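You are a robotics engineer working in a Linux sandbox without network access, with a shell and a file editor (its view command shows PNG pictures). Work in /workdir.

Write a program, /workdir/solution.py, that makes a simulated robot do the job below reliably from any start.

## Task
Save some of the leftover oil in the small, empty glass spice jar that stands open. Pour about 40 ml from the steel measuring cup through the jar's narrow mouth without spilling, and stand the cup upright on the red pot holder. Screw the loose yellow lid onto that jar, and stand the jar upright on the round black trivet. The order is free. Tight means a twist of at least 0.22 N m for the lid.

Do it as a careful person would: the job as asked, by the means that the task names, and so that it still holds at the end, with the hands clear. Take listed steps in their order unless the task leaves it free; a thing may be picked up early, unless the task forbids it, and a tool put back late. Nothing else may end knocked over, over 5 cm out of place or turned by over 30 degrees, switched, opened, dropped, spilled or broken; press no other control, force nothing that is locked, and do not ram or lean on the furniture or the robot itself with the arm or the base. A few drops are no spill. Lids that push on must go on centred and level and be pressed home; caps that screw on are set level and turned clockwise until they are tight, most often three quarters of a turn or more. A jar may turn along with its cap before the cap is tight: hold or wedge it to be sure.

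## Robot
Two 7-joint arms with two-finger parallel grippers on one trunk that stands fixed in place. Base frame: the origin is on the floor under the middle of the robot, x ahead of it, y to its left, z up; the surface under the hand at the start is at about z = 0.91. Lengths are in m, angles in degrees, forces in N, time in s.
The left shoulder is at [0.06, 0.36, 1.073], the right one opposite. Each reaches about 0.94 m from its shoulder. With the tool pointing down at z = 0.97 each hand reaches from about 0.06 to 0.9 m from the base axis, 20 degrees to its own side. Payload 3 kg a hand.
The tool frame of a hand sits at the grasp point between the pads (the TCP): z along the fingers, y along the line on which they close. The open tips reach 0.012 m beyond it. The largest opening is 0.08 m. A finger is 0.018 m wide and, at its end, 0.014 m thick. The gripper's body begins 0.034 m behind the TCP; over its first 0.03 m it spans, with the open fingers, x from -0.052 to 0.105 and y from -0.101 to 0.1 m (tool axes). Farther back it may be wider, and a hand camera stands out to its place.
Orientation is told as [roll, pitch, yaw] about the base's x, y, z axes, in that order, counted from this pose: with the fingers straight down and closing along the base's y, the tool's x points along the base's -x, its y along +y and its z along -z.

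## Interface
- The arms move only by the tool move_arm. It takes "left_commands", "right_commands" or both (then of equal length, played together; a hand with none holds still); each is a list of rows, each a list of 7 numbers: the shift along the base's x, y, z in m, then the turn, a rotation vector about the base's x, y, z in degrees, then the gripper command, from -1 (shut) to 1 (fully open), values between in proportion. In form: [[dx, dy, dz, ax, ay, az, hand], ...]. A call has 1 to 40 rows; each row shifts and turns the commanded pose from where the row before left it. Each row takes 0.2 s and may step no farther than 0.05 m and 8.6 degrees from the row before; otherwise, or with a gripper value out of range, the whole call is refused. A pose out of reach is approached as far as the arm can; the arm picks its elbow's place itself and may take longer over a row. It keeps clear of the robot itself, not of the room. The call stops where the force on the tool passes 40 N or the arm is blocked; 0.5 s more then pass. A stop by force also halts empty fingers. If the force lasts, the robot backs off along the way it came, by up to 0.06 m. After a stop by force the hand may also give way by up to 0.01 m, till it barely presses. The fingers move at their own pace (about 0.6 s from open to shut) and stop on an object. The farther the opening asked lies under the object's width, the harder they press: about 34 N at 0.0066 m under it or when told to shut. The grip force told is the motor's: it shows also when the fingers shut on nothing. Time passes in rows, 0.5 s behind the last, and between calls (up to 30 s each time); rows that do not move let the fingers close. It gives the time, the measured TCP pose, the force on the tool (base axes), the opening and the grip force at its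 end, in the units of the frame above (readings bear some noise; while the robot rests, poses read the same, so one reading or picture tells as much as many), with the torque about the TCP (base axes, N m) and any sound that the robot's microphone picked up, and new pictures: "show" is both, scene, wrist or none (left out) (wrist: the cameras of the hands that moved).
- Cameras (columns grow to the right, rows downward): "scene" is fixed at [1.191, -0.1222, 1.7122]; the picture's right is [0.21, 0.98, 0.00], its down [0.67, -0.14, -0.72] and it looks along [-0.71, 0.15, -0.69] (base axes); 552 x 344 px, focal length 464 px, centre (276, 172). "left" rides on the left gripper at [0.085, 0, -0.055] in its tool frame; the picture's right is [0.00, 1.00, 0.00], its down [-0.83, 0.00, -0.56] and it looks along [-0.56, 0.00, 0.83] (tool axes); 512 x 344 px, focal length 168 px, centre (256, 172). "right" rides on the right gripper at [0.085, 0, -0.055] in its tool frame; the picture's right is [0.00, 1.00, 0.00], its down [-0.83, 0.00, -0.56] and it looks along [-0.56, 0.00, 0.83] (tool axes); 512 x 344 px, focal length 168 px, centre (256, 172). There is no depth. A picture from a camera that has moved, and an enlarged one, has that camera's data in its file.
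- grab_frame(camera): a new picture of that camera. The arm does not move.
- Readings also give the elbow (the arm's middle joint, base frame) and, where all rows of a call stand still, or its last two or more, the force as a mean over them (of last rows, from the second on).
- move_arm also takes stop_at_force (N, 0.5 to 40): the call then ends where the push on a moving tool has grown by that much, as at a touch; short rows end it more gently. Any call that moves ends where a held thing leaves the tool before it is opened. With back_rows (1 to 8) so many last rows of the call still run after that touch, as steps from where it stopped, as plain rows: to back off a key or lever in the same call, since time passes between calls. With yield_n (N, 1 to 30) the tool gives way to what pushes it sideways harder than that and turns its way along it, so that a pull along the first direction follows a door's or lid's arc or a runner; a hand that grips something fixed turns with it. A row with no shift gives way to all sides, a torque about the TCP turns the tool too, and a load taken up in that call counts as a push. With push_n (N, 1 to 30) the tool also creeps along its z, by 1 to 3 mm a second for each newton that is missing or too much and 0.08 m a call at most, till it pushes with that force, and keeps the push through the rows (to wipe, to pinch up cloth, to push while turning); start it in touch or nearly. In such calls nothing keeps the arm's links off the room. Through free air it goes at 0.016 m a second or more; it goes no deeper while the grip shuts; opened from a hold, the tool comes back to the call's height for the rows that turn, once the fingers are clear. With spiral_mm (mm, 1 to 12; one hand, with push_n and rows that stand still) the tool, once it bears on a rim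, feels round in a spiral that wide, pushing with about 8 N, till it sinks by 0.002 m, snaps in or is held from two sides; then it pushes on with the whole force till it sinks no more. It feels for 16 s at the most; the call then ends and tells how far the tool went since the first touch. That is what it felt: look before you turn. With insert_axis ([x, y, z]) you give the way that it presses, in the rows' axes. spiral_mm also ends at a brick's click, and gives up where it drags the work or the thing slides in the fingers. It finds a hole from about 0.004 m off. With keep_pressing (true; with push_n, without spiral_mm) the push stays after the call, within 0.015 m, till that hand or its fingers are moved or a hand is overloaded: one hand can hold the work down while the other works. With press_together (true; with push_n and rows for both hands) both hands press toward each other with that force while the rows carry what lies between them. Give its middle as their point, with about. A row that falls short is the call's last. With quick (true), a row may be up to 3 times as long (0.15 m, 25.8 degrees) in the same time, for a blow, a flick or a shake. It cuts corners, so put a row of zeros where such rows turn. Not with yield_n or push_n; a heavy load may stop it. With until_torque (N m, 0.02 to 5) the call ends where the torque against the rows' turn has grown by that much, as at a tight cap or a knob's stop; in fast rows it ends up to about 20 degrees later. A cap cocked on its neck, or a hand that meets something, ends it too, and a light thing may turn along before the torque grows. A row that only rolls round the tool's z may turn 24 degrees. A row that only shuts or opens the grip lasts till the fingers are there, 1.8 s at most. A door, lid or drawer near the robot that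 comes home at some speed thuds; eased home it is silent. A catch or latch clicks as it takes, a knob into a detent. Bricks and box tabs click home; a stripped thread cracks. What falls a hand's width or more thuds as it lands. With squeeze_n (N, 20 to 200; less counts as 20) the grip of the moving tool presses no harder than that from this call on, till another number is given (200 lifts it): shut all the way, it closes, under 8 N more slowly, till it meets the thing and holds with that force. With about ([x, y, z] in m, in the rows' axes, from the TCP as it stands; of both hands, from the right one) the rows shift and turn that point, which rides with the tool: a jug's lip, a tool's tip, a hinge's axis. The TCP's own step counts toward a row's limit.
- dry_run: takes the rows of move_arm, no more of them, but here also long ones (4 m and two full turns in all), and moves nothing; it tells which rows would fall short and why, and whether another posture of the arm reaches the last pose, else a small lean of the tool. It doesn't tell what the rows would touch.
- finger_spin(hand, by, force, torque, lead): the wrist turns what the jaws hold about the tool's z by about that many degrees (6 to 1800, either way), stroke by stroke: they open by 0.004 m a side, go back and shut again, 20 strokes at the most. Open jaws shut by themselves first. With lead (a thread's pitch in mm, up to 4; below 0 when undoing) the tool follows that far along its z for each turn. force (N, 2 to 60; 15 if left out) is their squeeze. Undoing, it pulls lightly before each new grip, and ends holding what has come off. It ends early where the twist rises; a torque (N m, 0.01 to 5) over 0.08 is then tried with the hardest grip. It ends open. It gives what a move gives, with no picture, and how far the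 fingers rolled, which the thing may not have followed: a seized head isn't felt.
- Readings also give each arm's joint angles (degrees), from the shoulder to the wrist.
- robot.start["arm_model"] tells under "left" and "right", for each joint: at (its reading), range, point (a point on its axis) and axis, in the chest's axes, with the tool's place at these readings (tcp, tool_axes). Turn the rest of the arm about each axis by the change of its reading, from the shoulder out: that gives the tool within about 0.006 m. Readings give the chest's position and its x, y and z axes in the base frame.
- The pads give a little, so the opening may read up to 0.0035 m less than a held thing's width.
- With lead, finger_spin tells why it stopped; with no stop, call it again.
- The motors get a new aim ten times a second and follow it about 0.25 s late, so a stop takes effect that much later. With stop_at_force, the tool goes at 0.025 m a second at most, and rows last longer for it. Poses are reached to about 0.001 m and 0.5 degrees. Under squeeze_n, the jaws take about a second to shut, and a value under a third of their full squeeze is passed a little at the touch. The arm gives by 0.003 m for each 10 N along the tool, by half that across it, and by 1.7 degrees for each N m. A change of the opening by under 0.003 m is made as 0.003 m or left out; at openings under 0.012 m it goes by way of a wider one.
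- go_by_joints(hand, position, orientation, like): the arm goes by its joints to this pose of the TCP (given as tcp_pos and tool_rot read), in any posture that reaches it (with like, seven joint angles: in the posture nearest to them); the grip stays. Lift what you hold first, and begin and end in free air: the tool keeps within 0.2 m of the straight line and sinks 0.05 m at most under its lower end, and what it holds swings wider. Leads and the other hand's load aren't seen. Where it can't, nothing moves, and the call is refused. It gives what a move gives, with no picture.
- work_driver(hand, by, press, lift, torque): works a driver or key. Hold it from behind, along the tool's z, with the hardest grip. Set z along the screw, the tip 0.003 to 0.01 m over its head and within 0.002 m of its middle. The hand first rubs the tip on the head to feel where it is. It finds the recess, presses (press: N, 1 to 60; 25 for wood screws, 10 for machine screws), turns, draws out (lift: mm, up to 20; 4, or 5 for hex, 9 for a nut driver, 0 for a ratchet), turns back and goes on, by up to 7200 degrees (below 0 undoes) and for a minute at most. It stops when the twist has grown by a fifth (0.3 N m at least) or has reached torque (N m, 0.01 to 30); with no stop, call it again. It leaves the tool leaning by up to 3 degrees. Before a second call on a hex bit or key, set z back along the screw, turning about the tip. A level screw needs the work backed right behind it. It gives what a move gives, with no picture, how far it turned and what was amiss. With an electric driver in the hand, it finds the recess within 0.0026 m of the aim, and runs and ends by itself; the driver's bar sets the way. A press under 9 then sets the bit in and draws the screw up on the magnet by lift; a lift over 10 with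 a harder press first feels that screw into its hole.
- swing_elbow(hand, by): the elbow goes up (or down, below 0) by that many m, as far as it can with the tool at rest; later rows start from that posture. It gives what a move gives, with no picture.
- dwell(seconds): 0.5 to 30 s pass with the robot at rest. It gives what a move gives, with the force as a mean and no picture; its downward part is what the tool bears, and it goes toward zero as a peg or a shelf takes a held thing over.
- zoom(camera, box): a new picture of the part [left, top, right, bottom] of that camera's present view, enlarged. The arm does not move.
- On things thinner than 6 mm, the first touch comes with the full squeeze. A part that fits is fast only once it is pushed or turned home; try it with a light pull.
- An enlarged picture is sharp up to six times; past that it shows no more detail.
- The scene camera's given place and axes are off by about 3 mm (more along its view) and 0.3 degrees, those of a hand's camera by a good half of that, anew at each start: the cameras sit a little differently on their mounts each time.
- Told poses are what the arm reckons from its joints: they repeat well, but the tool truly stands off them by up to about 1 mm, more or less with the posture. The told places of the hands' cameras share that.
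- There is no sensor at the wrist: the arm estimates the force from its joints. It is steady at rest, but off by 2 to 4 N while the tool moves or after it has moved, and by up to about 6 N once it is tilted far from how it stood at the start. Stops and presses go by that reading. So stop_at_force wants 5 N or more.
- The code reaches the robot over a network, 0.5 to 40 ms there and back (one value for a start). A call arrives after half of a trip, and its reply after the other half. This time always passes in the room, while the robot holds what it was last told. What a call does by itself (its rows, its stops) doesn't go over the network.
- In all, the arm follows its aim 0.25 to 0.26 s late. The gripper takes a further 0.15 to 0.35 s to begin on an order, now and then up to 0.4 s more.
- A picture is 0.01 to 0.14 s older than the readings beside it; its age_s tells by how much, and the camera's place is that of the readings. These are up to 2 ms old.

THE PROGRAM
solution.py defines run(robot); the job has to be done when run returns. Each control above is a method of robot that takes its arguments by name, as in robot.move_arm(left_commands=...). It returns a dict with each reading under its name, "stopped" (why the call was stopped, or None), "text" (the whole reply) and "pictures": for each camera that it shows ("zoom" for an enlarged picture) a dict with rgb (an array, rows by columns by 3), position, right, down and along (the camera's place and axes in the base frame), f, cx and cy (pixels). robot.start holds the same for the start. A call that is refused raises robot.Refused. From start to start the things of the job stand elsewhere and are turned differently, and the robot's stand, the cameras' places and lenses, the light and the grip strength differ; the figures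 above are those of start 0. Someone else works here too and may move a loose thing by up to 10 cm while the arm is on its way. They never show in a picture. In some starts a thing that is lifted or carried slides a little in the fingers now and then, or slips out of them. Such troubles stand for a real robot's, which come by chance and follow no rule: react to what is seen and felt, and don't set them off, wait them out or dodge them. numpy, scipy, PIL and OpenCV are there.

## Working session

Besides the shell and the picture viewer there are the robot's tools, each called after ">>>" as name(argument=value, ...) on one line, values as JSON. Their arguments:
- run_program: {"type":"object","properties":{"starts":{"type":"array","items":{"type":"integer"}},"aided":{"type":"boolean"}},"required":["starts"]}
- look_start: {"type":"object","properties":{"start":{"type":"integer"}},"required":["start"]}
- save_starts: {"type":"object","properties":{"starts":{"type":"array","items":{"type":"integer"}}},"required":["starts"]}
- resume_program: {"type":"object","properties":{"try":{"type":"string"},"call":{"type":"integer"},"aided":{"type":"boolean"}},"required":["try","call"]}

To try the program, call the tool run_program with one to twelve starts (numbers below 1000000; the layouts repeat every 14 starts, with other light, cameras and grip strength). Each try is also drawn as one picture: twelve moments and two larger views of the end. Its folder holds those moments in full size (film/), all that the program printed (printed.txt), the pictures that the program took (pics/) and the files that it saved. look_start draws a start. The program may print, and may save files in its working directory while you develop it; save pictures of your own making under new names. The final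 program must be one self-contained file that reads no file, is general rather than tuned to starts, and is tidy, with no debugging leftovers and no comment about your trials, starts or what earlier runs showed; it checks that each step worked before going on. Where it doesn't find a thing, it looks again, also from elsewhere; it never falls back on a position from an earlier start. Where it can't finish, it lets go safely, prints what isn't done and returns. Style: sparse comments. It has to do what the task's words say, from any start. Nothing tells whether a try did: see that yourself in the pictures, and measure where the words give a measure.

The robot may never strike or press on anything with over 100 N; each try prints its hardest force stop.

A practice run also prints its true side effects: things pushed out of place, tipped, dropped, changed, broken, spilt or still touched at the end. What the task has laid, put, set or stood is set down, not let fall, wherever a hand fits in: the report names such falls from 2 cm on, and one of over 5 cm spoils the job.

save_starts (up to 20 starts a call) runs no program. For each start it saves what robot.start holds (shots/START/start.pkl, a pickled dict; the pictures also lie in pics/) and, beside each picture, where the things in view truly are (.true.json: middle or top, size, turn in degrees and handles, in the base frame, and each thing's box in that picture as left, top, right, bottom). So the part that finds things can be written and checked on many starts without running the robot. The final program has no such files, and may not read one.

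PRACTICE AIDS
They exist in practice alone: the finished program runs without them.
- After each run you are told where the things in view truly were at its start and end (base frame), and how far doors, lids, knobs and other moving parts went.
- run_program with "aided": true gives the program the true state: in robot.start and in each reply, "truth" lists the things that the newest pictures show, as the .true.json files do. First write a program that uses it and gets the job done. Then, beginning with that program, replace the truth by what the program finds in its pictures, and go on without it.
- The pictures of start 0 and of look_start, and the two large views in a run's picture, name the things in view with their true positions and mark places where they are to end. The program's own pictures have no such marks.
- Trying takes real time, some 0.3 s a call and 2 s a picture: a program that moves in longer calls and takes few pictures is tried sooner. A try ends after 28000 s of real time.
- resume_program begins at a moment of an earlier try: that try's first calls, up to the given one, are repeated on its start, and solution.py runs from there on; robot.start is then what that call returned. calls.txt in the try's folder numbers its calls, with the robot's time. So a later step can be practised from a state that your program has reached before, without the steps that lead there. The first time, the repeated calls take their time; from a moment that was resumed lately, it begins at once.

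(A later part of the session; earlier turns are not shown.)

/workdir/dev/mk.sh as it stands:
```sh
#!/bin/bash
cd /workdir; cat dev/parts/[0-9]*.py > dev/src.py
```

View /workdir/dev/t.png

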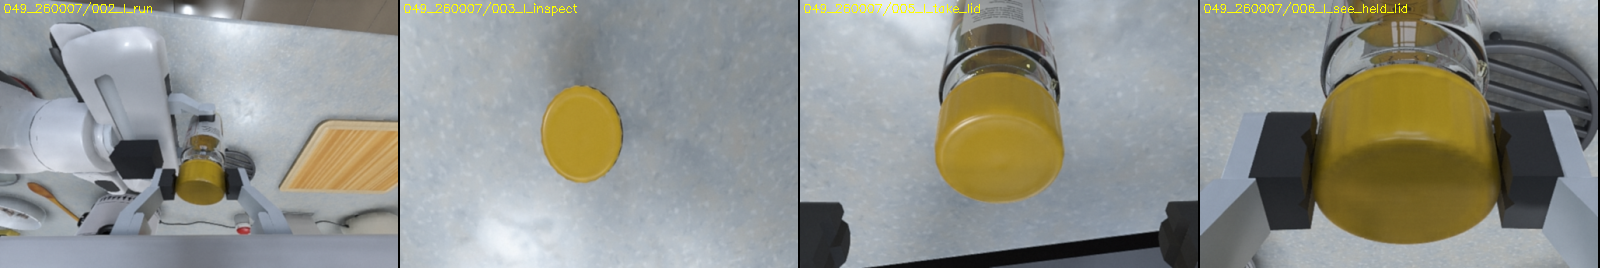

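```bash
cd /workdir; bash dev/mk.sh; wc dev/src.py; cat dev/parts/70_job.py
```

```text
 1288  6657 57975 dev/src.py


# ---------------------------------------------------------------- the job

class Job(Bench):
    def __init__(self, robot):
        super().__init__(robot)
        self.in_jar = 0.0
        self.capped = False
        self.rim, self.sag = None, np.zeros(3)
        self.tilt, self.pour_yaw, self.aimed = 0.0, 0.0, False

    # ---- room for the work

    def cup_grip(self):
        return self.where["cup"] + CUP_GRIP * heading(self.handle) + CUP_GRIP_Z * UP

    def low_things(self):
        """Discs of (middle, radius, height) for what is in the jar's way."""
        cup = [(self.where["cup"] + along * heading(self.handle), radius, CUP_RIM_Z + PAD_Z)
               for along, radius in ((0, CUP_RIM_R), (0.06, 0.015), (0.085, 0.015), (0.11, 0.018))]
        return cup + [(self.where["trivet"], TRIVET_R, TRIVET_Z), (self.where["pad"], PAD_R, PAD_Z),
                      (self.where["lid"], LID_R, LID_Z)]

    def suits_jar(self, spot, margin=0.0):
        """Whether all that is left to do can be done with the jar there."""
        reach = self.right.reach(spot) + margin
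        pourable = reach < NEAR_POUR or (reach < FAR_POUR and spot[0] - margin > 0.62)
        clear_of_cup = hand_gap(self.cup_grip(), self.handle, spot) > JAR_R + 0.012 + margin
        return (self.left.reach(spot) + margin < 0.745 and apart(spot, self.where["lid"]) > 0.086 + margin
                and (self.in_jar > LEAST_PORTION or (pourable and clear_of_cup)))

    def free_spot(self):
        """A good place for the jar, by a short and low way, and how high it has to be lifted for it."""
        middles, radii, heights = map(np.array, zip(*self.low_things()))
        choices = []
        for xy in np.mgrid[0.51:0.72:0.01, -0.15:0.26:0.01].reshape(2, -1).T:
            way = np.linspace(self.where["jar"], above(xy, 0), 40)
            gaps = np.linalg.norm((way[:, None] - middles)[..., :2], axis=-1) - radii - JAR_R
            if gaps[-1].min() > 0.03 and self.suits_jar(way[-1], 0.02):
                lift = 0.018 + heights[gaps.min(0) < 0.012].max(initial=0)
                choices.append((apart(way[0], xy) + 6 * lift, way[-1], lift))
        require(choices, "there is no room for the jar")
        return min(choices, key=lambda choice: choice[0])[1:]

    def take_jar(self):
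        arm, foot = self.left, self.where["jar"]
        outward = arm.outward(foot)
        slant = np.clip((arm.reach(foot) - 0.72) * 220, 0, 40)
        yaw, lean = outward - 180 if slant else arm.easy_yaw(foot), lean_toward(outward, slant)
        back = -orientation(yaw, lean)[:, 2]
        arm.travel(foot + NECK_GRIP_Z * UP + 0.09 * back, yaw, lean)
        for distance in (0.04, 0.0):
            quality, foot = fit_jar(arm.look(foot + 0.085 * UP, 0.05), foot)
            require(quality > 0.45, "the jar is not where it was")
            reply = arm.go(foot + NECK_GRIP_Z * UP + distance * back, yaw, lean, step=0.005, stop_at_force=7)
            require(not reply["stopped"], "the hand met something on its way to the jar")
        arm.open_to(0)
        require(arm.holds(NECK_WIDTH), "the jar was not gripped")

    def make_room(self):
        """Move the jar, if it stands badly for the work."""
        arm = self.left
        if self.suits_jar(self.where["jar"]):
            return
        self.find(arm, "jar")
        spot, lift = self.free_spot()
        self.take_jar()
        arm.shift((TABLE + NECK_GRIP_Z + lift - arm.place[2]) * UP, step=0.003)
        if arm.holds(NECK_WIDTH):
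            arm.go(spot + (NECK_GRIP_Z + lift) * UP, lean=arm.lean, step=0.008, stop_at_force=10)
        self.where["jar"] = above(arm.place, 0)
        require(arm.holds(NECK_WIDTH), "the jar slipped out of the hand")
        arm.set_down(TABLE + NECK_GRIP_Z)
        arm.release()
        require(self.suits_jar(self.find(arm, "jar")), "the jar stands badly for the work")

    # ---- cup and oil

    def take_cup(self):
        arm = self.right
        self.left.park()
        arm.open_to(0.05)
        middle = arm.middle_yaw(self.cup_grip())
        yaw = middle + wrap(self.handle - middle)
        arm.travel(above(self.cup_grip(), CLEAR_HEIGHT), yaw)
        for height in (0.036, 0.0):
            view = arm.look(self.cup_grip(), 0.12)
            quality, foot = fit_cup(view, self.where["cup"], 0.03)
            require(quality > 0.65, "the cup is not where it was")
            self.note_cup(view, foot)
            require(abs(wrap(self.handle - yaw)) < 20 and self.suits_jar(self.where["jar"]), "the cup has moved")
            yaw += wrap(self.handle - yaw)
            arm.move(above(self.cup_grip(), arm.place[2] - TABLE), yaw)
            require(arm.lower(self.cup_grip()[2] + height), "the hand met something on its way to the cup")
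        quality, foot = fit_cup(arm.look(), self.where["cup"], 0.01)
        require(quality > 0.6 and apart(foot, self.where["cup"]) < 0.005, "the cup has moved")
        arm.open_to(0)
        require(arm.holds(HANDLE_WIDTH), "the cup's handle was not gripped")
        self.rim, self.sag = arm.frame.T @ (foot + CUP_RIM_Z * UP - arm.place), np.zeros(3)
        arm.rise(0.2, **GENTLY)
        self.see_held_cup()

    def see_held_cup(self):
        arm = self.right
        view = arm.look()
        require(arm.holds(HANDLE_WIDTH), "the cup slipped out of the hand")
        quality, rim, sag = fit_held_cup(view, arm.place, arm.frame)
        require(quality > 0.55, "the cup does not sit well in the hand")
        self.rim, self.sag = rim, sag
        return view

    def pour_pose(self, tilt):
        """The tool's pose that tilts the cup sideways; once the jar is in sight, with the lip just over its mouth."""
        jar, behind = self.where["jar"], self.pour_yaw + 90
        axes = orientation(self.pour_yaw, lean_toward(behind, tilt))
        frame = axes @ turn(self.sag, -1)
        gap = 0.005 + 0.014 / np.tan(np.radians(max(tilt, 8.5) if self.aimed else 8.5))
        drawn_in = 0.002 * max(0, SIGHT_TILT - tilt) * heading(self.right.outward(jar))
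        lip = jar + (JAR_TOP_Z + gap) * UP + 0.0045 * heading(behind) + 0.001 * heading(self.pour_yaw) - drawn_in
        return lip + (CUP_MOUTH_R + 0.001) * axes[:, 1] - frame @ self.rim, frame

    def tip(self, tilt, pace):
        tilts = np.linspace(self.tilt, tilt, int(np.ceil(abs(tilt - self.tilt) / pace)) + 1)
        reply = self.right.follow([self.pour_pose(each) for each in tilts])
        self.tilt = tilt
        miss = np.linalg.norm(self.right.place - self.pour_pose(tilt)[0])
        require(not reply["stopped"] and miss < (0.004 if self.aimed else 0.015), "the cup cannot be held over the jar")

    def watch_pour(self):
        """Correct the aim; the oil in the cup, or None if it cannot be made out."""
        arm = self.right
        view = self.see_held_cup()
        middle, axes = arm.place + arm.frame @ self.rim, arm.frame @ turn(self.sag, 1)
        quality, volume = fit_cup_oil(view, middle, axes)
        if self.tilt > SIGHT_TILT:
            seen, foot = fit_jar(view.hide(middle + (CUP_RIM_R + 0.002) * RING @ axes.T), self.where["jar"])
            require(seen > 0.5, "the jar is not under the cup")
            self.where["jar"], self.aimed = foot, True
        return volume if quality > 0.22 else None

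    def pour(self):
        """Measure the oil while it nears the lip, then tilt slowly to where the right rest stays in the cup."""
        arm, jar, before = self.right, self.where["jar"], self.in_jar
        self.tilt, self.aimed = 0.0, False
        self.pour_yaw = arm.outward(jar) + (-30 if arm.reach(jar) < NEAR_POUR else 180)
        arm.travel(self.pour_pose(0)[0], arm.easy_yaw(jar), **GENTLY)
        arm.move(yaw=self.pour_yaw, **GENTLY)
        self.see_held_cup()
        try:
            volumes, brim = [], 46.0
            while self.tilt < brim - 0.5:
                self.tip(min(max(self.tilt + 7, 11), brim), 1.5)
                volume = self.watch_pour()
                if volume is not None:
                    volumes.append(volume)
                    brim = tilt_keeping(np.median(volumes[-3:])) - 3
            require(volumes, "no oil was seen in the cup")
            require(self.aimed, "the cup is too full to be aimed")
            full = np.median(volumes[-3:])
            last = tilt_keeping(full - (PORTION - before))
            for tilt in np.linspace(self.tilt, last, int(np.ceil((last - self.tilt) / 1.8)) + 1)[1:]:
                self.in_jar = before + max(0, full - oil_kept(tilt))
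                self.tip(tilt, 0.05)
                self.watch_pour()
            arm.call("dwell", seconds=3)
        finally:
            self.level_cup()

    def level_cup(self):
        arm = self.right
        reached = min(self.tilt, float(np.linalg.norm(arm.lean)))
        arm.follow([self.pour_pose(tilt) for tilt in np.r_[np.arange(reached, 0, -1.0), 0]])

    def gauge_jar(self):
        arm = self.left
        foot = self.find(arm, "jar")
        require(arm.lower(foot[2] + 0.1), "the hand met something beside the jar")
        quality, volume = fit_jar_oil(arm.look(foot + 0.05 * UP, 0.03), foot)
        if quality > 0.5:
            print(f"The jar holds about {volume:.0f} ml.")
            if volume < self.in_jar - 5:
                self.in_jar = volume

    def pad_has_moved(self):
        """The cup hides the pot holder from the hand that carries it, so the other hand looks."""
        self.overlook(self.left, *OVERLOOKS[-1])
        score, xy = candidates("pad", [self.left.look().hide_hand()], near=self.where["pad"])[0]
        moved = score > 0.4 and apart(xy, self.where["pad"]) > 0.03
        if moved:
            self.where["pad"] = above(xy, 0)
        return moved

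    def put_cup_down(self):
        arm = self.right

        def foot():
            return above(self.where["pad"] - 0.015 * heading(REST_YAW), PAD_Z)

        def pose(height):
            lean = -orientation(REST_YAW) @ self.sag
            return foot() + (CUP_RIM_Z + height) * UP - orientation(REST_YAW, lean) @ self.rim, REST_YAW, lean

        arm.travel(*pose(0.12), **GENTLY)
        if self.pad_has_moved():
            arm.travel(*pose(0.12), **GENTLY)
        self.where["cup"] = foot()
        self.handle_votes[:] = 0
        for height, step in ((0.025, 0.005), (-0.001, 0.003)):
            with suppress(Trouble):
                self.see_held_cup()
            arm.go(*pose(height), step=step, swing=1.5, stop_at_force=6)
        arm.release()

    def fill_jar(self):
        if self.in_jar < LEAST_PORTION:
            self.find(self.left, "jar")
            self.find(self.right, "cup")
            self.make_room()
            self.take_cup()
            self.pour()
            self.put_cup_down()
        self.gauge_jar()
        require(self.in_jar > LEAST_PORTION, "there is too little oil in the jar")

    def cup_is_on_pad(self):
        pad = self.find(self.right, "pad")
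        return apart(self.find(self.right, "cup"), pad) < 0.055

    def stand_cup(self):
        if not self.cup_is_on_pad():
            self.make_room()
            self.take_cup()
            self.put_cup_down()
            require(self.cup_is_on_pad(), "the cup is not on the pot holder")

    # ---- lid and jar

    def yaw_at_lid(self, arm, foot):
        def room(yaw):
            fingers = [apart(foot + y * heading(yaw + 90), self.where["trivet"]) - TRIVET_R for y in (-0.054, 0.054)]
            body = [hand_gap(foot, yaw, self.where[name]) - r for name, r in (("jar", JAR_R), ("cup", CUP_RIM_R))]
            return np.clip(min(*fingers, *body), 0, 0.05)

        yaws = arm.middle_yaw(foot) + np.arange(-155, 156, 5.0)
        return max(yaws, key=lambda yaw: room(yaw) - 1e-5 * abs(yaw - arm.easy_yaw(foot)))

    def take_lid(self, name):
        arm, foot = self.left, self.where[name]
        arm.travel(foot + (LID_GRIP_Z + 0.1) * UP, self.yaw_at_lid(arm, foot))
        for height in (0.035, 0.0):
            quality, foot = fit_lid(arm.look(foot + LID_Z * UP, 0.05), foot)
            require(quality > 0.45, "the lid is not where it was")
            self.where[name] = foot
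            arm.move(above(foot, arm.place[2] - TABLE))
            require(arm.lower(foot[2] + LID_GRIP_Z + height), "the hand met something on its way to the lid")
        arm.open_to(0)
        require(arm.holds(LID_WIDTH), "the lid was not gripped")

    def see_held_lid(self):
        """The foot of the lid, in the tool's frame."""
        arm = self.left
        foot = arm.place - LID_GRIP_Z * UP
        view = arm.look(foot + LID_Z / 2 * UP, 0.04)
        require(arm.holds(LID_WIDTH), "the lid slipped out of the hand")
        quality, foot = fit_lid(view, foot, 0.01, axes=arm.frame.T[[0, 2]])
        require(quality > 0.45, "the lid does not sit well in the hand")
        return arm.frame.T @ (foot - arm.place)

    def put_lid_down(self, arm):
        """Set what is held by the lid down where it was seen last."""
        foot = self.where["cap" if self.capped else "lid"]
        arm.travel(foot + (LID_GRIP_Z + 0.02) * UP, self.yaw_at_lid(arm, foot), **GENTLY)
        arm.set_down(foot[2] + LID_GRIP_Z)
        arm.release()

    def roomiest_spot(self):
        """The place that both hands reach with the most room around it."""
        radii = {"jar": 0.04, "cup": 0.06, "trivet": TRIVET_R, "pad": PAD_R}
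        spots = [xy for xy in np.mgrid[0.5:0.63:0.01, -0.04:0.17:0.01].reshape(2, -1).T if self.right.reach(xy) < 0.71]
        return above(max(spots, key=lambda xy: min(apart(xy, self.where[name]) - r for name, r in radii.items())), 0)

    def flip_lid(self):
        """Handed over from tips to tips, the lid changes ends."""
        left, right = self.left, self.right
        self.take_lid("lid")
        left.travel(HANDOVER, 0, **GENTLY)
        grip = self.see_held_lid() - [0, 0, LID_Z - LID_GRIP_Z]
        left.move(lean=lean_toward(-90, 90))
        ways = {left: side_way(HANDOVER, -90, 0), right: side_way(left.place + left.frame @ grip, 90, 90)}
        right.travel(*ways[right][0])
        try:
            right.approach(ways[right])
            right.open_to(0)
        finally:
            empty = left if right.holds(LID_WIDTH) else right
            empty.withdraw(ways[empty])
        require(empty is left, "the lid was not handed over")
        left.park()
        right.move()
        self.where["lid"] = self.roomiest_spot()
        self.put_lid_down(right)
        self.find(left, "lid")
        require(not self.lid_upside_down, "the lid lies upside down")

    def set_lid_on(self):
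        """The fit is close, so the lid is tilted, hooked against the neck with its low edge, and then levelled."""
        arm, jar = self.left, self.where["jar"]
        yaw = arm.outward(jar) + 65
        arm.travel(jar + (JAR_TOP_Z + 0.025 + LID_GRIP_Z) * UP, yaw)
        held = self.see_held_lid()
        view = arm.look(jar + 0.08 * UP, 0.05)
        view.hide(arm.place + arm.frame @ held + (LID_R + 0.002) * RING + np.array([-0.001, LID_Z])[:, None, None] * UP)
        quality, jar = fit_jar(view, jar)
        require(quality > 0.4, "the jar is not under the lid")
        self.where["jar"] = jar

        def pose(outside, depth, tilt):
            lean = lean_toward(yaw + 180, tilt)
            edge = jar + (NECK_R + outside) * heading(yaw) + (JAR_TOP_Z - depth) * UP
            return edge - orientation(yaw, lean) @ (held - [NECK_R + 0.0004, 0, 0]), yaw, lean

        arm.move(*pose(0.004, -0.004, 15))
        for stage in ((0.004, 0.0033, 15), (-0.002, 0.0033, 15), (-0.002, 0.0033, 0), (0, 0.006, 0)):
            if arm.go(*pose(*stage), step=0.001, swing=1.5, stop_at_force=7)["stopped"]:
                arm.shift(0.02 * UP)
                raise Trouble("the lid does not go over the jar's neck")
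        seat = jar[2] + CAP_Z + held[2]
        require(not arm.lower(seat - 0.004, force=5) and arm.place[2] < seat + 0.005, "the lid does not seat")

    def start_thread(self):
        """Pressed down, the jar stays put while the lid is turned on far enough to carry it."""
        arm = self.left
        arm.play([[0, 0, 0, 0, 0, 0, arm.grip]] * 5, push_n=10)
        loose = arm.place[2]
        for _ in range(3):
            arm.roll(-240, 8, push_n=10)
            if arm.place[2] < loose - 0.001:
                self.capped = True
                self.where["cap"] = above(arm.place, self.where["jar"][2] - TABLE + CAP_Z)
                return
            arm.open_to(0.055)
            arm.roll(240, 16)
            arm.open_to(0)
        raise Trouble("the lid does not take the thread")

    def twist(self):
        return (self.left.read("torque")[2] - self.right.read("torque")[2]) / 2

    def tighten(self):
        """The right hand holds the jar's body from the side, and lets go only while the left one has the lid."""
        left, right = self.left, self.right
        left.travel(VICE, FIRST_TURN_YAW, **GENTLY)
        cap = left.place + left.frame @ self.see_held_lid()
        way = side_way(cap + (BODY_GRIP_Z - CAP_Z) * UP, VICE_YAW, VICE_YAW)
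        right.travel(*way[0])
        try:
            right.approach(way)
            for _ in range(3):
                slack = self.twist()
                right.open_to(0)
                require(right.holds(BODY_WIDTH), "the jar's body was not gripped")
                if self.turn_until_tight(slack):
                    return
                right.open_to(0.08)
                left.roll(FIRST_TURN_YAW - left.yaw, 8)
            raise Trouble("the lid does not get tight")
        finally:
            if right.holds(BODY_WIDTH, 0.01) and not self.regain_lid(cap):
                self.lay_jar_down()
            else:
                right.withdraw(way)

    def turn_until_tight(self, slack):
        """The readings are rough, so what the twist has over the one needed is summed."""
        excess, most = 0.0, 0.0
        for _ in range(48):
            self.left.roll(-4, 2)
            require(self.left.holds(LID_WIDTH), "the lid slipped out of the hand")
            twist = self.twist() - slack
            excess, most = max(0, excess + twist - 1.2 * TWIST), max(most, twist)
            if excess > 0.8:
                print(f"The lid is turned on with about {most:.2f} N m.")
                return True
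        return False

    def regain_lid(self, cap):
        """The jar may lean in the right hand; then the lid lies lower, and the shutting fingers right it."""
        arm = self.left
        for _ in range(3):
            if arm.holds(LID_WIDTH):
                break
            with suppress(Trouble):
                arm.open_to(0.08)
                arm.rise(VICE[2] - TABLE + 0.05)
                arm.move(VICE + 0.1 * UP, FIRST_TURN_YAW)
                foot = fit_lid(arm.look(cap + LID_Z * UP, 0.05), cap, 0.03)[1]
                arm.move(foot + 0.05 * UP)
                arm.lower(VICE[2] - 0.35 * apart(foot, cap))
                arm.go(above(VICE, arm.place[2] - TABLE), step=0.002)
                arm.open_to(0)
        return arm.holds(LID_WIDTH)

    def lay_jar_down(self):
        """Held from the side, the capped jar can only be laid down."""
        arm, spot = self.right, self.roomiest_spot()
        self.left.release()
        self.left.park()
        arm.travel(spot + 0.06 * UP, arm.easy_yaw(spot), **GENTLY)
        arm.set_down(TABLE + JAR_R)
        arm.release()

    def cap_jar(self):
        if self.capped:
            self.find(self.left, "cap")
            self.take_lid("cap")
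        else:
            self.find(self.left, "jar")
            self.find(self.left, "lid")
            self.make_room()
            if self.lid_upside_down:
                self.flip_lid()
            self.take_lid("lid")
            self.set_lid_on()
            self.start_thread()
        self.tighten()

    def jar_is_on_trivet(self):
        trivet = self.find(self.left, "trivet")
        return apart(self.find(self.left, "cap"), trivet) < 0.045

    def stand_jar(self):
        arm = self.left
        if not arm.holds(LID_WIDTH):
            if self.jar_is_on_trivet():
                return
            self.take_lid("cap")
        trivet = self.find(arm, "trivet")
        spot = trivet - np.clip(arm.reach(trivet) - 0.73, 0, 0.035) * heading(arm.outward(trivet))
        arm.travel(spot + (TRIVET_Z + CAP_Z + LID_GRIP_Z + 0.03) * UP, arm.yaw, **GENTLY)
        score, xy = candidates("trivet", [arm.look().hide_hand()], near=trivet)[0]
        require(score > 0.3 and apart(xy, trivet) < 0.015, "the trivet has moved")
        rest = TABLE + TRIVET_Z + CAP_Z + self.see_held_lid()[2]
        require(arm.set_down(rest), "the trivet is not under the jar")
        self.where["cap"] = above(arm.place, TRIVET_Z + CAP_Z)
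        arm.release()
        require(self.jar_is_on_trivet(), "the jar is not on the trivet")

    # ---- trouble

    def let_go(self):
        if self.right.holds(HANDLE_WIDTH):
            self.put_cup_down()
        for arm in (self.right, self.left):
            if arm.holds(LID_WIDTH):
                self.put_lid_down(arm)
            arm.release()
            arm.park()

    def attempt(self, step):
        for count in range(8):
            try:
                if count:
                    self.let_go()
                step()
                return True
            except Trouble as trouble:
                print(f"Trouble: {trouble}.")
        return False


def run(robot):
    job = Job(robot)
    steps = [("looking over the counter", job.survey), ("pouring the oil", job.fill_jar),
             ("standing the cup on the pot holder", job.stand_cup), ("screwing the lid on", job.cap_jar),
             ("standing the jar on the trivet", job.stand_jar), ("the last check of the cup", job.stand_cup)]
    while steps and job.attempt(steps[0][1]):
        del steps[0]
    job.attempt(job.let_go)
    print("Not done: " + ", ".join(name for name, _ in steps) + "." if steps else "Done.")
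```

```bash
cd /workdir; cat dev/parts/10_base.py dev/parts/50_arm.py dev/parts/60_bench.py; cat dev/mk.sh dev/dbg.sh dev/lg.sh; ls runs | tail -30
```

```text
"""Pour 40 ml of oil into the spice jar, cap the jar and put cup and jar in their places.

The right hand works the cup and later holds the jar; the left hand works jar and lid.
Lengths are in m, angles in degrees, volumes in ml.
"""
from contextlib import suppress

import cv2
import numpy as np
from scipy.optimize import brentq
from scipy.spatial.transform import Rotation

TABLE = 0.91
CLEAR_HEIGHT, SWING_HEIGHT = 0.17, 0.3
UP = np.array([0.0, 0.0, 1.0])

SHOULDER = {"left": np.array([0.06, 0.36]), "right": np.array([0.06, -0.36])}
FINGERS_DOWN = np.diag([-1.0, 1.0, -1.0])
CAMERA_PLACE = np.array([0.085, 0.0, -0.055])
CAMERA_AXES = np.array([[0.0, 1.0, 0.0], [-0.8269, 0.0, -0.5623], [-0.5623, 0.0, 0.8269]])

CUP_RIM_R, CUP_RIM_Z = 0.0399, 0.051
CUP_MOUTH_R, CUP_FLOOR_R, CUP_DEPTH = 0.038, 0.036, 0.05
HANDLE_WIDTH, HANDLE_Z = 0.017, 0.05
JAR_R, JAR_SHOULDER_Z, JAR_TOP_Z = 0.0213, 0.07, 0.1
JAR_BORE_R, JAR_FLOOR_Z = 0.018, 0.0025
LID_R, LID_Z, NECK_R = 0.0193, 0.018, 0.0168
CAP_Z = 0.086
TRIVET_R, TRIVET_Z = 0.09, 0.018
PAD_R, PAD_Z = 0.125, 0.012

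CUP_GRIP, CUP_GRIP_Z = 0.054, 0.049
NECK_GRIP_Z, NECK_WIDTH = 0.092, 0.0345
LID_GRIP_Z, LID_WIDTH = 0.0145, 0.0383
BODY_GRIP_Z, BODY_WIDTH = 0.028, 0.0413

PORTION, LEAST_PORTION = 39.5, 34.5
RUN_OFF = 0.0008  # how far under the lip the oil comes to rest
SIGHT_TILT = 30.0  # from here on the hand's camera sees the jar past the cup's lip
NEAR_POUR, FAR_POUR = 0.68, 0.82  # the jar's reach with the handle pointing away from the robot, and toward it
REST_YAW = 75.0
TWIST = 0.22  # N m
GENTLY = {"step": 0.012, "swing": 3.5}
VICE, VICE_YAW = np.array([0.56, 0.15, 1.13]), 95.0  # where both hands meet to tighten the lid
FIRST_TURN_YAW = VICE_YAW - 90
HANDOVER = np.array([0.56, 0.05, 1.17])


class Trouble(Exception):
    """A step that cannot be finished."""


def require(condition, trouble):
    if not condition:
        raise Trouble(trouble)


def turn(axis, degrees):
    return Rotation.from_rotvec(np.radians(degrees) * np.asarray(axis, float)).as_matrix()


def heading(degrees):
    a = np.radians(degrees)
    return np.stack([np.cos(a), np.sin(a), np.zeros_like(a)], -1)


def bearing(vector):
    return float(np.degrees(np.arctan2(vector[1], vector[0])))


def wrap(degrees):
    return (degrees + 180) % 360 - 180


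def above(xy, height):
    return np.array([xy[0], xy[1], TABLE + height])


def apart(a, b):
    return float(np.hypot(a[0] - b[0], a[1] - b[1]))




# ---------------------------------------------------------------- arms

def orientation(yaw, lean=(0, 0, 0)):
    """Fingers down, turned by yaw, then leant by a level rotation vector."""
    return turn(lean, 1) @ turn(UP, yaw) @ FINGERS_DOWN


def lean_toward(direction, degrees):
    """The lean that swings the finger tips toward a level direction."""
    return degrees * heading(direction - 90.0)


def rows_between(poses, grip):
    """Rows through poses; the robot takes them to 0.1 mm and 0.01 degrees, so remainders are carried on."""
    (place, frame), rows = poses[0], []
    for next_place, next_frame in poses[1:]:
        step = np.round(next_place - place, 4)
        swing = np.round(Rotation.from_matrix(next_frame @ frame.T).as_rotvec(degrees=True), 2)
        place, frame = place + step, turn(swing, 1) @ frame
        rows.append([*step.tolist(), *swing.tolist(), grip])
    return rows


def side_way(point, direction, yaw):
    """Goals that turn a hand level and bring it to a point from the side."""
    along, level = heading(direction), lean_toward(direction, 90)
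    return [(point - back * along + up * UP, yaw, share * level)
            for back, up, share in ((0.3, 0.14, 0), (0.16, 0.05, 1), (0.06, 0, 1), (0, 0, 1))]


def hand_gap(place, yaw, point):
    """How far a point lies outside the plan of the hand's body."""
    x, y = (orientation(yaw).T @ (above(point, 0) - above(place, 0)))[:2]
    return float(np.hypot(max(0, -0.052 - x, x - 0.105), max(0, abs(y) - 0.101)))


class Arm:
    def __init__(self, robot, side, readings):
        self.robot, self.side, self.readings = robot, side, readings
        self.sign = 1 if side == "left" else -1
        self.grip = 1.0
        self.mount = CAMERA_PLACE
        self.white = (160.0, 160.0, 160.0)

    def read(self, name):
        return np.array(self.readings[f"{self.side}_{name}"])

    @property
    def place(self):
        return self.read("tcp_pos")

    @property
    def frame(self):
        return Rotation.from_euler("xyz", self.read("tool_rot"), degrees=True).as_matrix() @ FINGERS_DOWN

    @property
    def lean(self):
        along = self.frame[:, 2]
        return lean_toward(bearing(along), np.degrees(np.arccos(np.clip(-along[2], -1, 1))))

    @property
    def yaw(self):
        """Counted through whole turns, as the last joint stands."""
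        twist = bearing(-(turn(self.lean, -1) @ self.frame)[:, 0])
        rough = self.outward(self.place) + self.sign * self.read("joint angles")[6]
        return rough + wrap(twist - rough)

    def outward(self, place):
        return bearing(place[:2] - SHOULDER[self.side])

    def middle_yaw(self, place):
        return self.outward(place) - 45 * self.sign

    def easy_yaw(self, place):
        return float(np.clip(self.yaw, self.middle_yaw(place) - 115, self.middle_yaw(place) + 115))

    def reach(self, place):
        return apart(place, SHOULDER[self.side])

    def drawn_in(self, place):
        return place - max(0, self.reach(place) - 0.69) * heading(self.outward(place))

    def call(self, control, **arguments):
        try:
            reply = getattr(self.robot, control)(**arguments)
        except self.robot.Refused as refusal:
            raise Trouble(f"{control} was refused: {refusal}") from refusal
        self.readings.update(reply)
        return reply

    def play(self, rows, **options):
        for first in range(0, len(rows), 40):
            reply = self.call("move_arm", **{f"{self.side}_commands": rows[first:first + 40]}, **options)
            if reply["stopped"]:
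                break
        return reply

    def route(self, goals, step, swing):
        """Poses from here through goals of (place, yaw, lean), no more than a step and a swing apart."""
        now = (self.place, self.yaw, self.lean)
        poses = [(self.place, self.frame)]
        for goal in goals:
            change = [np.asarray(b, float) - a for a, b in zip(now, goal)]
            turning = np.hypot(change[1], np.linalg.norm(change[2]))
            count = int(max(1, np.ceil(np.linalg.norm(change[0]) / step), np.ceil(turning / swing)))
            for share in np.arange(1, count + 1) / count:
                place, yaw, lean = (a + share * d for a, d in zip(now, change))
                poses.append((place, orientation(yaw, lean)))
            now = [np.asarray(b, float) for b in goal]
        return poses

    def follow(self, poses):
        """Ease into the first of the poses, then go through them."""
        place, frame = poses[0]
        swing = Rotation.from_matrix(frame @ self.frame.T).as_rotvec(degrees=True)
        lead_in = [(self.place + share * (place - self.place), turn(swing, share) @ self.frame)
                   for share in np.arange(4) / 4]
        return self.play(rows_between(lead_in + poses, self.grip))

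    def go(self, place=None, yaw=None, lean=(0, 0, 0), step=0.035, swing=7.0, **options):
        goal = (self.place if place is None else place, self.yaw if yaw is None else yaw, lean)
        return self.play(rows_between(self.route([goal], step, swing), self.grip), **options)

    def move(self, place=None, yaw=None, lean=(0, 0, 0), **options):
        """A move through free air that has to arrive."""
        place, yaw = self.place if place is None else place, self.yaw if yaw is None else yaw
        for _ in range(3):
            stopped = self.go(place, yaw, lean, **options)["stopped"]
            if stopped:
                raise Trouble(stopped.split(";")[0])
            if np.linalg.norm(self.place - place) < 0.002:
                return
        require(np.linalg.norm(self.place - place) < 0.006 and abs(self.yaw - yaw) < 3,
                f"the {self.side} hand did not get where it should")

    def rise(self, height, **options):
        if self.place[2] < TABLE + height - 0.005:
            self.move(above(self.place, height), lean=self.lean, **options)

    def swing(self, place, yaw):
        """Go high up by the joints; on a straight way the shoulder may flip over and run into its stop."""
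        outward = self.outward(place)
        posture = [-self.sign * outward, 0, 0, 100, 0, 85, self.sign * (yaw - outward)]
        first, last = (self.drawn_in(above(each, max(SWING_HEIGHT, each[2] - TABLE))) for each in (self.place, place))
        if first[2] > self.place[2] + 0.005:
            self.move(first, lean=self.lean)
        with suppress(Trouble):
            self.call("go_by_joints", hand=self.side, position=last.tolist(),
                      orientation=[0, 0, float(wrap(yaw))], like=[float(angle) for angle in posture])

    def travel(self, place, yaw, lean=(0, 0, 0), **options):
        """Up, across and down, over everything on the counter."""
        self.rise(CLEAR_HEIGHT, **options)
        if self.grip > 0 and (apart(self.place, place) > 0.2 or abs(self.read("joint angles")[2]) > 60):
            self.swing(place, yaw)
        if place[2] < TABLE + CLEAR_HEIGHT:
            self.move(above(place, CLEAR_HEIGHT), yaw, lean, **options)
        self.move(place, yaw, lean, **options)

    def park(self):
        place = np.array([0.33, 0.52 * self.sign, 1.3])
        if np.linalg.norm(self.place - place) > 0.02:
            self.travel(place, self.easy_yaw(place))

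    def hover(self, point, height, nadir=False):
        """Stand over a point with the fingers or, for nadir, with the camera."""
        yaw = self.outward(point) - 160 * self.sign if nadir and self.reach(point) > 0.6 else self.easy_yaw(point)
        self.travel(self.drawn_in(point + height * UP + nadir * CAMERA_PLACE[0] * heading(yaw)), yaw)

    def approach(self, way):
        for goal in way[1:-1]:
            self.move(*goal)
        require(not self.go(*way[-1], step=0.005, stop_at_force=8)["stopped"], f"the {self.side} hand met something")

    def withdraw(self, way):
        self.open_to(0.08)
        for goal in way[-2::-1]:
            self.go(*goal)

    def lower(self, z, force=7):
        """Down to z or to a touch; True if nothing was touched."""
        return not self.shift((z - self.place[2]) * UP, step=0.005, stop_at_force=force)["stopped"]

    def set_down(self, z):
        """Lower a load to its rest at about z; True if it touched. An early touch has to come twice."""
        touched = not self.lower(z - 0.005, force=5)
        if touched and self.place[2] > z + 0.003:
            touched = not self.lower(z - 0.005, force=5)
        return touched

    def roll(self, degrees, step, **options):
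        count = int(np.ceil(abs(degrees) / step))
        return self.play([[0, 0, 0, 0, 0, float(degrees / count), self.grip]] * count, **options)

    def shift(self, by, step=0.01, **options):
        count = int(max(1, np.ceil(np.linalg.norm(by) / step)))
        poses = [(place, FINGERS_DOWN) for place in np.linspace(np.zeros(3), by, count + 1)]
        return self.play(rows_between(poses, self.grip), **options)

    def open_to(self, opening):
        """A hold is eased first, since a thing may cling to an opening finger."""
        eased = [float(self.read("width")) + 0.006] if self.grip < 0 < opening else []
        for width in (*eased, opening):
            self.grip = float(np.clip(width / 0.04 - 1, -1, 1))
            self.shift(np.zeros(3))

    def release(self):
        self.open_to(0.08)
        if self.place[2] < TABLE + CLEAR_HEIGHT:
            self.shift(-0.05 * self.frame[:, 2])

    def holds(self, width, within=0.003):
        return self.grip < 0 and abs(float(self.read("width")) - width) < within

    def view_of(self, picture):
        axes = np.array([picture["right"], picture["down"], picture["along"]])
        return View(picture, self.place + axes.T @ CAMERA_AXES @ self.mount, self.white)

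    def picture(self, camera):
        return self.call("grab_frame", camera=camera)["pictures"][camera]

    def look(self, point=None, radius=None):
        """A picture; given a point, enlarged to show that radius around it."""
        self.call("dwell", seconds=0.5)
        if point is None:
            return self.view_of(self.picture(self.side))
        seen = CAMERA_AXES @ (self.frame.T @ (point - self.place) - self.mount)
        corners = seen + radius * heading(np.arange(0, 360, 30.0)) @ self.frame @ CAMERA_AXES.T
        lens = self.robot.start["pictures"][self.side]
        size = np.array(lens["rgb"].shape[1::-1])
        uv = [lens["cx"], lens["cy"]] + lens["f"] * corners[:, :2] / np.maximum(corners[:, 2:], 0.01)
        half = np.clip(np.ptp(uv, axis=0) / 2, size / 12, size / 2)
        middle = np.clip((uv.min(0) + uv.max(0)) / 2, half, size - half)
        box = np.clip([*(middle - half), *(middle + half)], 0, [*size, *size])
        return self.view_of(self.call("zoom", camera=self.side, box=box.tolist())["pictures"]["zoom"])

    def calibrate(self):
        self.call("dwell", seconds=0.5)
        picture = self.picture(self.side)
        self.mount = CAMERA_PLACE + camera_offset(picture, float(self.read("width")))
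        self.white = counter_colour(picture)
        return self.view_of(picture).hide_hand()


# ---------------------------------------------------------------- finding things

OVERLOOKS = [(0.45, 0.2, 0), (0.52, -0.02, 0), (0.5, 0.3, 40), (0.6, 0.12, -60)]
CLOSE_LOOKS = {  # fit, least quality, the hand's height, the height and radius to be shown
    "jar": (fit_jar, 0.45, 0.2, 0.08, 0.05), "cup": (fit_cup, 0.65, 0.24, CUP_RIM_Z, 0.14),
    "lid": (fit_lid, 0.45, 0.2, LID_Z, 0.05), "cap": (fit_lid, 0.45, 0.17, LID_Z, 0.05)}


class Bench:
    """Both arms, and the foot of each thing where it was seen last. The cap is the lid on the jar."""

    def __init__(self, robot):
        readings = dict(robot.start)
        self.left, self.right = Arm(robot, "left", readings), Arm(robot, "right", readings)
        self.where = {}
        self.handle_votes = np.zeros(len(BEARINGS))
        self.lid_upside_down = False

    @property
    def handle(self):
        return float(BEARINGS[np.argmax(self.handle_votes)])

    def note_cup(self, view, foot):
        """Glare can hide the handle in one view, so views count together while the cup stays put."""
        kept = 0.7 if apart(foot, self.where["cup"]) < 0.004 else 0
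        self.handle_votes = kept * self.handle_votes + handle_scores(view, foot)
        self.where["cup"] = foot

    def foot(self, name, xy):
        height = CAP_Z if name == "cap" else 0
        for support, top in (("pad", PAD_Z), ("trivet", TRIVET_Z)):
            if name in CLOSE_LOOKS and apart(xy, self.where[support]) < 0.085:
                height += top
        return above(xy, height)

    def overlook(self, arm, x, y, yaw):
        arm.travel(np.array([x, y * arm.sign, 1.3]), yaw * arm.sign)

    def survey(self):
        for arm in (self.left, self.right):
            self.overlook(arm, *OVERLOOKS[0])
        views = [self.left.calibrate(), self.right.calibrate()]
        for name in ("pad", "trivet", "cup", "jar", "lid"):
            self.where[name] = above(candidates(name, views)[0][1], 0)

    def guesses(self, arm, name):
        def likely(views, near, most):
            return [self.foot(name, xy) for score, xy in candidates(name, views, near)[:most] if score > 0]

        last = self.where[name]
        yield last
        yield from likely([arm.look().hide_hand()], last, 1)
        for pair in (OVERLOOKS[:2], OVERLOOKS[2:]):
            views = []
            for spot in pair:
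                self.overlook(arm, *spot)
                views.append(arm.look().hide_hand())
            yield from likely(views, last if name == "cap" else None, 3)  # other jars have such a cap too

    def inspect(self, arm, name, guess):
        """A close look at where a thing should be; its foot, or None."""
        if name not in CLOSE_LOOKS:
            arm.hover(guess, 0.26)
            score, xy = candidates(name, [arm.look().hide_hand()], near=guess)[0]
            return above(xy, 0) if score > 0.3 else None
        fit, least, hand_height, height, radius = CLOSE_LOOKS[name]
        for _ in range(2):
            arm.hover(guess, hand_height, nadir=name != "cup")
            view = arm.look(guess + height * UP, radius)
            quality, foot = fit(view, guess, 0.04)
            if quality > least and apart(foot, guess) < 0.015:
                break
            guess = self.foot(name, foot)
        if quality < least:
            return None
        if name == "cup":
            self.note_cup(view, foot)
        if name == "lid":
            self.lid_upside_down = looks_hollow(view, foot)
        return foot

    def find(self, arm, name):
        (self.right if arm is self.left else self.left).park()
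        for guess in self.guesses(arm, name):
            foot = self.inspect(arm, name, guess)
            if foot is not None:
                self.where[name] = foot
                return foot
        raise Trouble(f"the {name} was not found")
#!/bin/bash
cd /workdir; cat dev/parts/[0-9]*.py > dev/src.py
#!/bin/bash
cd /workdir; bash dev/mk.sh; cat dev/src.py dev/debug.py $1 > solution.py; python -c "import ast;ast.parse(open('solution.py').read())"
#!/bin/bash
# compact log
sed -E "s/np.float64//g; s/array//g; s/stopped in row ([0-9]+) \([a-z]+ hand\): (.{40})[^[]*/row \1 \2 /; s/([0-9]\.[0-9]{4})[0-9]+/\1/g; s/ +/ /g" /workdir/runs/$1/log.txt
039_start812345
039_start90211
039_start999001
040_start105
040_start106
040_start205
040_start207
040_start33
040_start51013
041_start260000
041_start260001
041_start260002
041_start260003
041_start260004
041_start260005
041_start260006
041_start260007
041_start260008
041_start260009
041_start260010
041_start260011
042_start260012
042_start260013
043_start260007
044_start260007
045_start260007
046_start302
047_start260007
048_start260007
049_start260007
```

```bash
cd /workdir; cat dev/debug.py; ls runs/036_start300; bash dev/lg.sh 036_start300 | grep -i -E "fit_lid|quality" | head -20
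```

```text
# ================= development hooks
import pickle as _pickle, time as _time
from PIL import Image as _Image
_logf = open('log.txt', 'w')
np.set_printoptions(precision=4, suppress=True, linewidth=200)
def log(*a): print(*a, file=_logf, flush=True)
_count = [0]
def keep(view, name, **extra):
    _count[0] += 1
    white = getattr(view, '_white', 160.0)
    d = dict(rgb=np.uint8(np.clip(np.nan_to_num(view.rgb) * white + .5, 0, 255)), white=white, right=view.axes[0], down=view.axes[1], along=view.axes[2],
             position=view.position, f=view.f, cx=view.centre[0], cy=view.centre[1], **extra)
    _pickle.dump(d, open(f'{_count[0]:03d}_{name}.pkl', 'wb'))
_vi = View.__init__
def _vinit(self, picture, position=None, white=(160.0, 160.0, 160.0)):
    _vi(self, picture, position, white); self._white = np.float32(white)
View.__init__ = _vinit
def true_now(readings):
    T = {}
    for t in readings.get('truth', []):
        if 'centre' not in t: continue
        n = {'measuring cup': 'cup', 'paprika jar': 'jar', 'pot holder': 'pad'}.get(t['name'], t['name'])
        if n == 'lid' and t['centre'][1] < -0.3: continue
        if n in ('cup', 'jar', 'pad', 'lid', 'trivet'): T[n] = t
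    return T
import inspect as _inspect
_look = Arm.look
_ARM = {}
def _look_kept(self, point=None, radius=None):
    v = _look(self, point, radius); _ARM[self.side] = self
    name = _inspect.stack()[1].function
    keep(v, f'{self.side[0]}_{name}', point=point, place=self.place, frame=self.frame, mount=self.mount, yaw=self.yaw, truth=true_now(self.readings))
    log(f'[{_count[0]:03d}] t={self.readings["time"]:.0f} look {self.side} {name} at', self.place, f'yaw {self.yaw:.0f} q', np.int32(self.read('joint angles')), 'elb', self.read('elbow').round(2), {k: t['centre'] + [t['yaw'], t['tilt']] for k, t in true_now(self.readings).items() if k in ('cup', 'jar', 'lid')})
    return v
Arm.look = _look_kept
def _logged(f):
    def g(*a, **k):
        r = f(*a, **k); log('     ', f.__name__, [x for x in a if isinstance(x, (str, float, int))], '->', r); return r
    return g
CLOSE_LOOKS = {k: (_logged(v[0]), *v[1:]) for k, v in CLOSE_LOOKS.items()}
for _n in [n for n in globals() if n.startswith('fit_') and n != 'fit_edges'] + ['candidates', 'looks_hollow']: globals()[_n] = _logged(globals()[_n])
_call = Arm.call
def _call_logged(self, control, **k):
    r = _call(self, control, **k)
    extra = [l for l in r['text'].split('\n') if any(w in l.lower() for w in ('sound', 'heard', 'thud', 'click', 'crack', 'short', 'left the', 'slid'))]
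    if r['stopped'] or extra: log('   !!', self.side, control, r['stopped'], extra, self.place, self.read('width'))
    return r
Arm.call = _call_logged
def _traced(cls, n):
    f = getattr(cls, n)
    def g(self, *a, **k):
        log('>>', n, [x for x in a if isinstance(x, (str, float, int))]); r = f(self, *a, **k)
        if r is not None: log('<<', n, r)
        return r
    setattr(cls, n, g)
for _n in ('find', 'free_spot', 'take_jar', 'make_room', 'take_cup', 'tip', 'pour', 'gauge_jar', 'put_cup_down', 'pad_has_moved', 'stand_cup', 'take_lid', 'see_held_lid',
           'set_lid_on', 'start_thread', 'tighten', 'turn_until_tight', 'stand_jar', 'let_go', 'put_lid_down', 'flip_lid'):
    if hasattr(Job, _n): _traced(Job, _n)
_ti = Trouble.__init__
def _tinit(self, *a):
    log('TROUBLE', *a); _ti(self, *a)
Trouble.__init__ = _tinit
def _motion(n):
    f = getattr(Arm, n)
    def g(self, *a, **k):
        r = f(self, *a, **k)
        log('       .', self.side, n, [round(float(x), 4) for x in a], k, 'at', self.place, f'yaw {self.yaw:.1f} w {float(self.read("width")):.4f} g {float(self.read("gripper_force"))} F', self.read('contact_force'),
            'Tz', self.readings['left_torque'][2], self.readings['right_torque'][2], f't={self.readings["time"]:.0f}')
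        return r
    setattr(Arm, n, g)
for _n in ('roll', 'lower', 'open_to'): _motion(_n)
_swing = Arm.swing
def _swing_logged(self, place, yaw):
    q = np.int32(self.read('joint angles')); _swing(self, place, yaw)
    log('       ~ swing', self.side, q, '->', np.int32(self.read('joint angles')), self.place, f'yaw {self.yaw:.0f} want {yaw:.0f} t={self.readings["time"]:.0f}')
Arm.swing = _swing_logged
_gauge = Job.gauge_jar
def _gauge_logged(self):
    log('IN_JAR by cup', self.in_jar); _gauge(self)
Job.gauge_jar = _gauge_logged
def resumed(robot):
    robot.start['pictures'] = {s: robot.grab_frame(camera=s)['pictures'][s] for s in ('left', 'right')}
    return Job(robot)
001_l_inspect.pkl
002_r_inspect.pkl
003_l_inspect.pkl
004_l_take_jar.pkl
005_l_take_jar.pkl
006_l_inspect.pkl
007_r_take_cup.pkl
008_r_take_cup.pkl
009_r_take_cup.pkl
010_r_see_held_cup.pkl
011_r_see_held_cup.pkl
012_r_see_held_cup.pkl
013_r_see_held_cup.pkl
014_r_see_held_cup.pkl
015_r_see_held_cup.pkl
016_r_see_held_cup.pkl
017_r_see_held_cup.pkl
018_r_see_held_cup.pkl
019_r_see_held_cup.pkl
020_r_see_held_cup.pkl
021_r_see_held_cup.pkl
022_r_see_held_cup.pkl
023_r_see_held_cup.pkl
024_r_see_held_cup.pkl
025_r_see_held_cup.pkl
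026_r_see_held_cup.pkl
027_r_see_held_cup.pkl
028_r_see_held_cup.pkl
029_r_see_held_cup.pkl
030_r_see_held_cup.pkl
031_l_pad_has_moved.pkl
032_r_see_held_cup.pkl
033_r_see_held_cup.pkl
034_l_inspect.pkl
035_l_gauge_jar.pkl
036_r_inspect.pkl
037_r_inspect.pkl
038_l_inspect.pkl
039_l_inspect.pkl
040_l_take_lid.pkl
041_l_take_lid.pkl
042_l_see_held_lid.pkl
043_l_set_lid_on.pkl
044_l_see_held_lid.pkl
045_l_inspect.pkl
046_l_stand_jar.pkl
047_l_see_held_lid.pkl
048_l_inspect.pkl
049_l_inspect.pkl
050_r_inspect.pkl
051_r_inspect.pkl
calls.txt
film
film.png
log.txt
pics
printed.txt
solution.py
 fit_lid [0.04] -> (0.9281, ([0.5193, 0.1202, 0.91 ]))
 fit_lid [] -> (0.9325, ([0.5196, 0.1202, 0.91 ]))
 fit_lid [] -> (0.9356, ([0.5199, 0.1202, 0.91 ]))
 fit_lid [0.01] -> (0.7272, ([0.6784, 0.1393, 1.0352]))
 fit_lid [0.01] -> (0.8052, ([0.5595, 0.1495, 1.1155]))
 fit_lid [0.01] -> (0.7915, ([0.4925, 0.2753, 1.0438]))
 fit_lid [0.04] -> (0.9234, ([0.4929, 0.275 , 1.014 ]))
```

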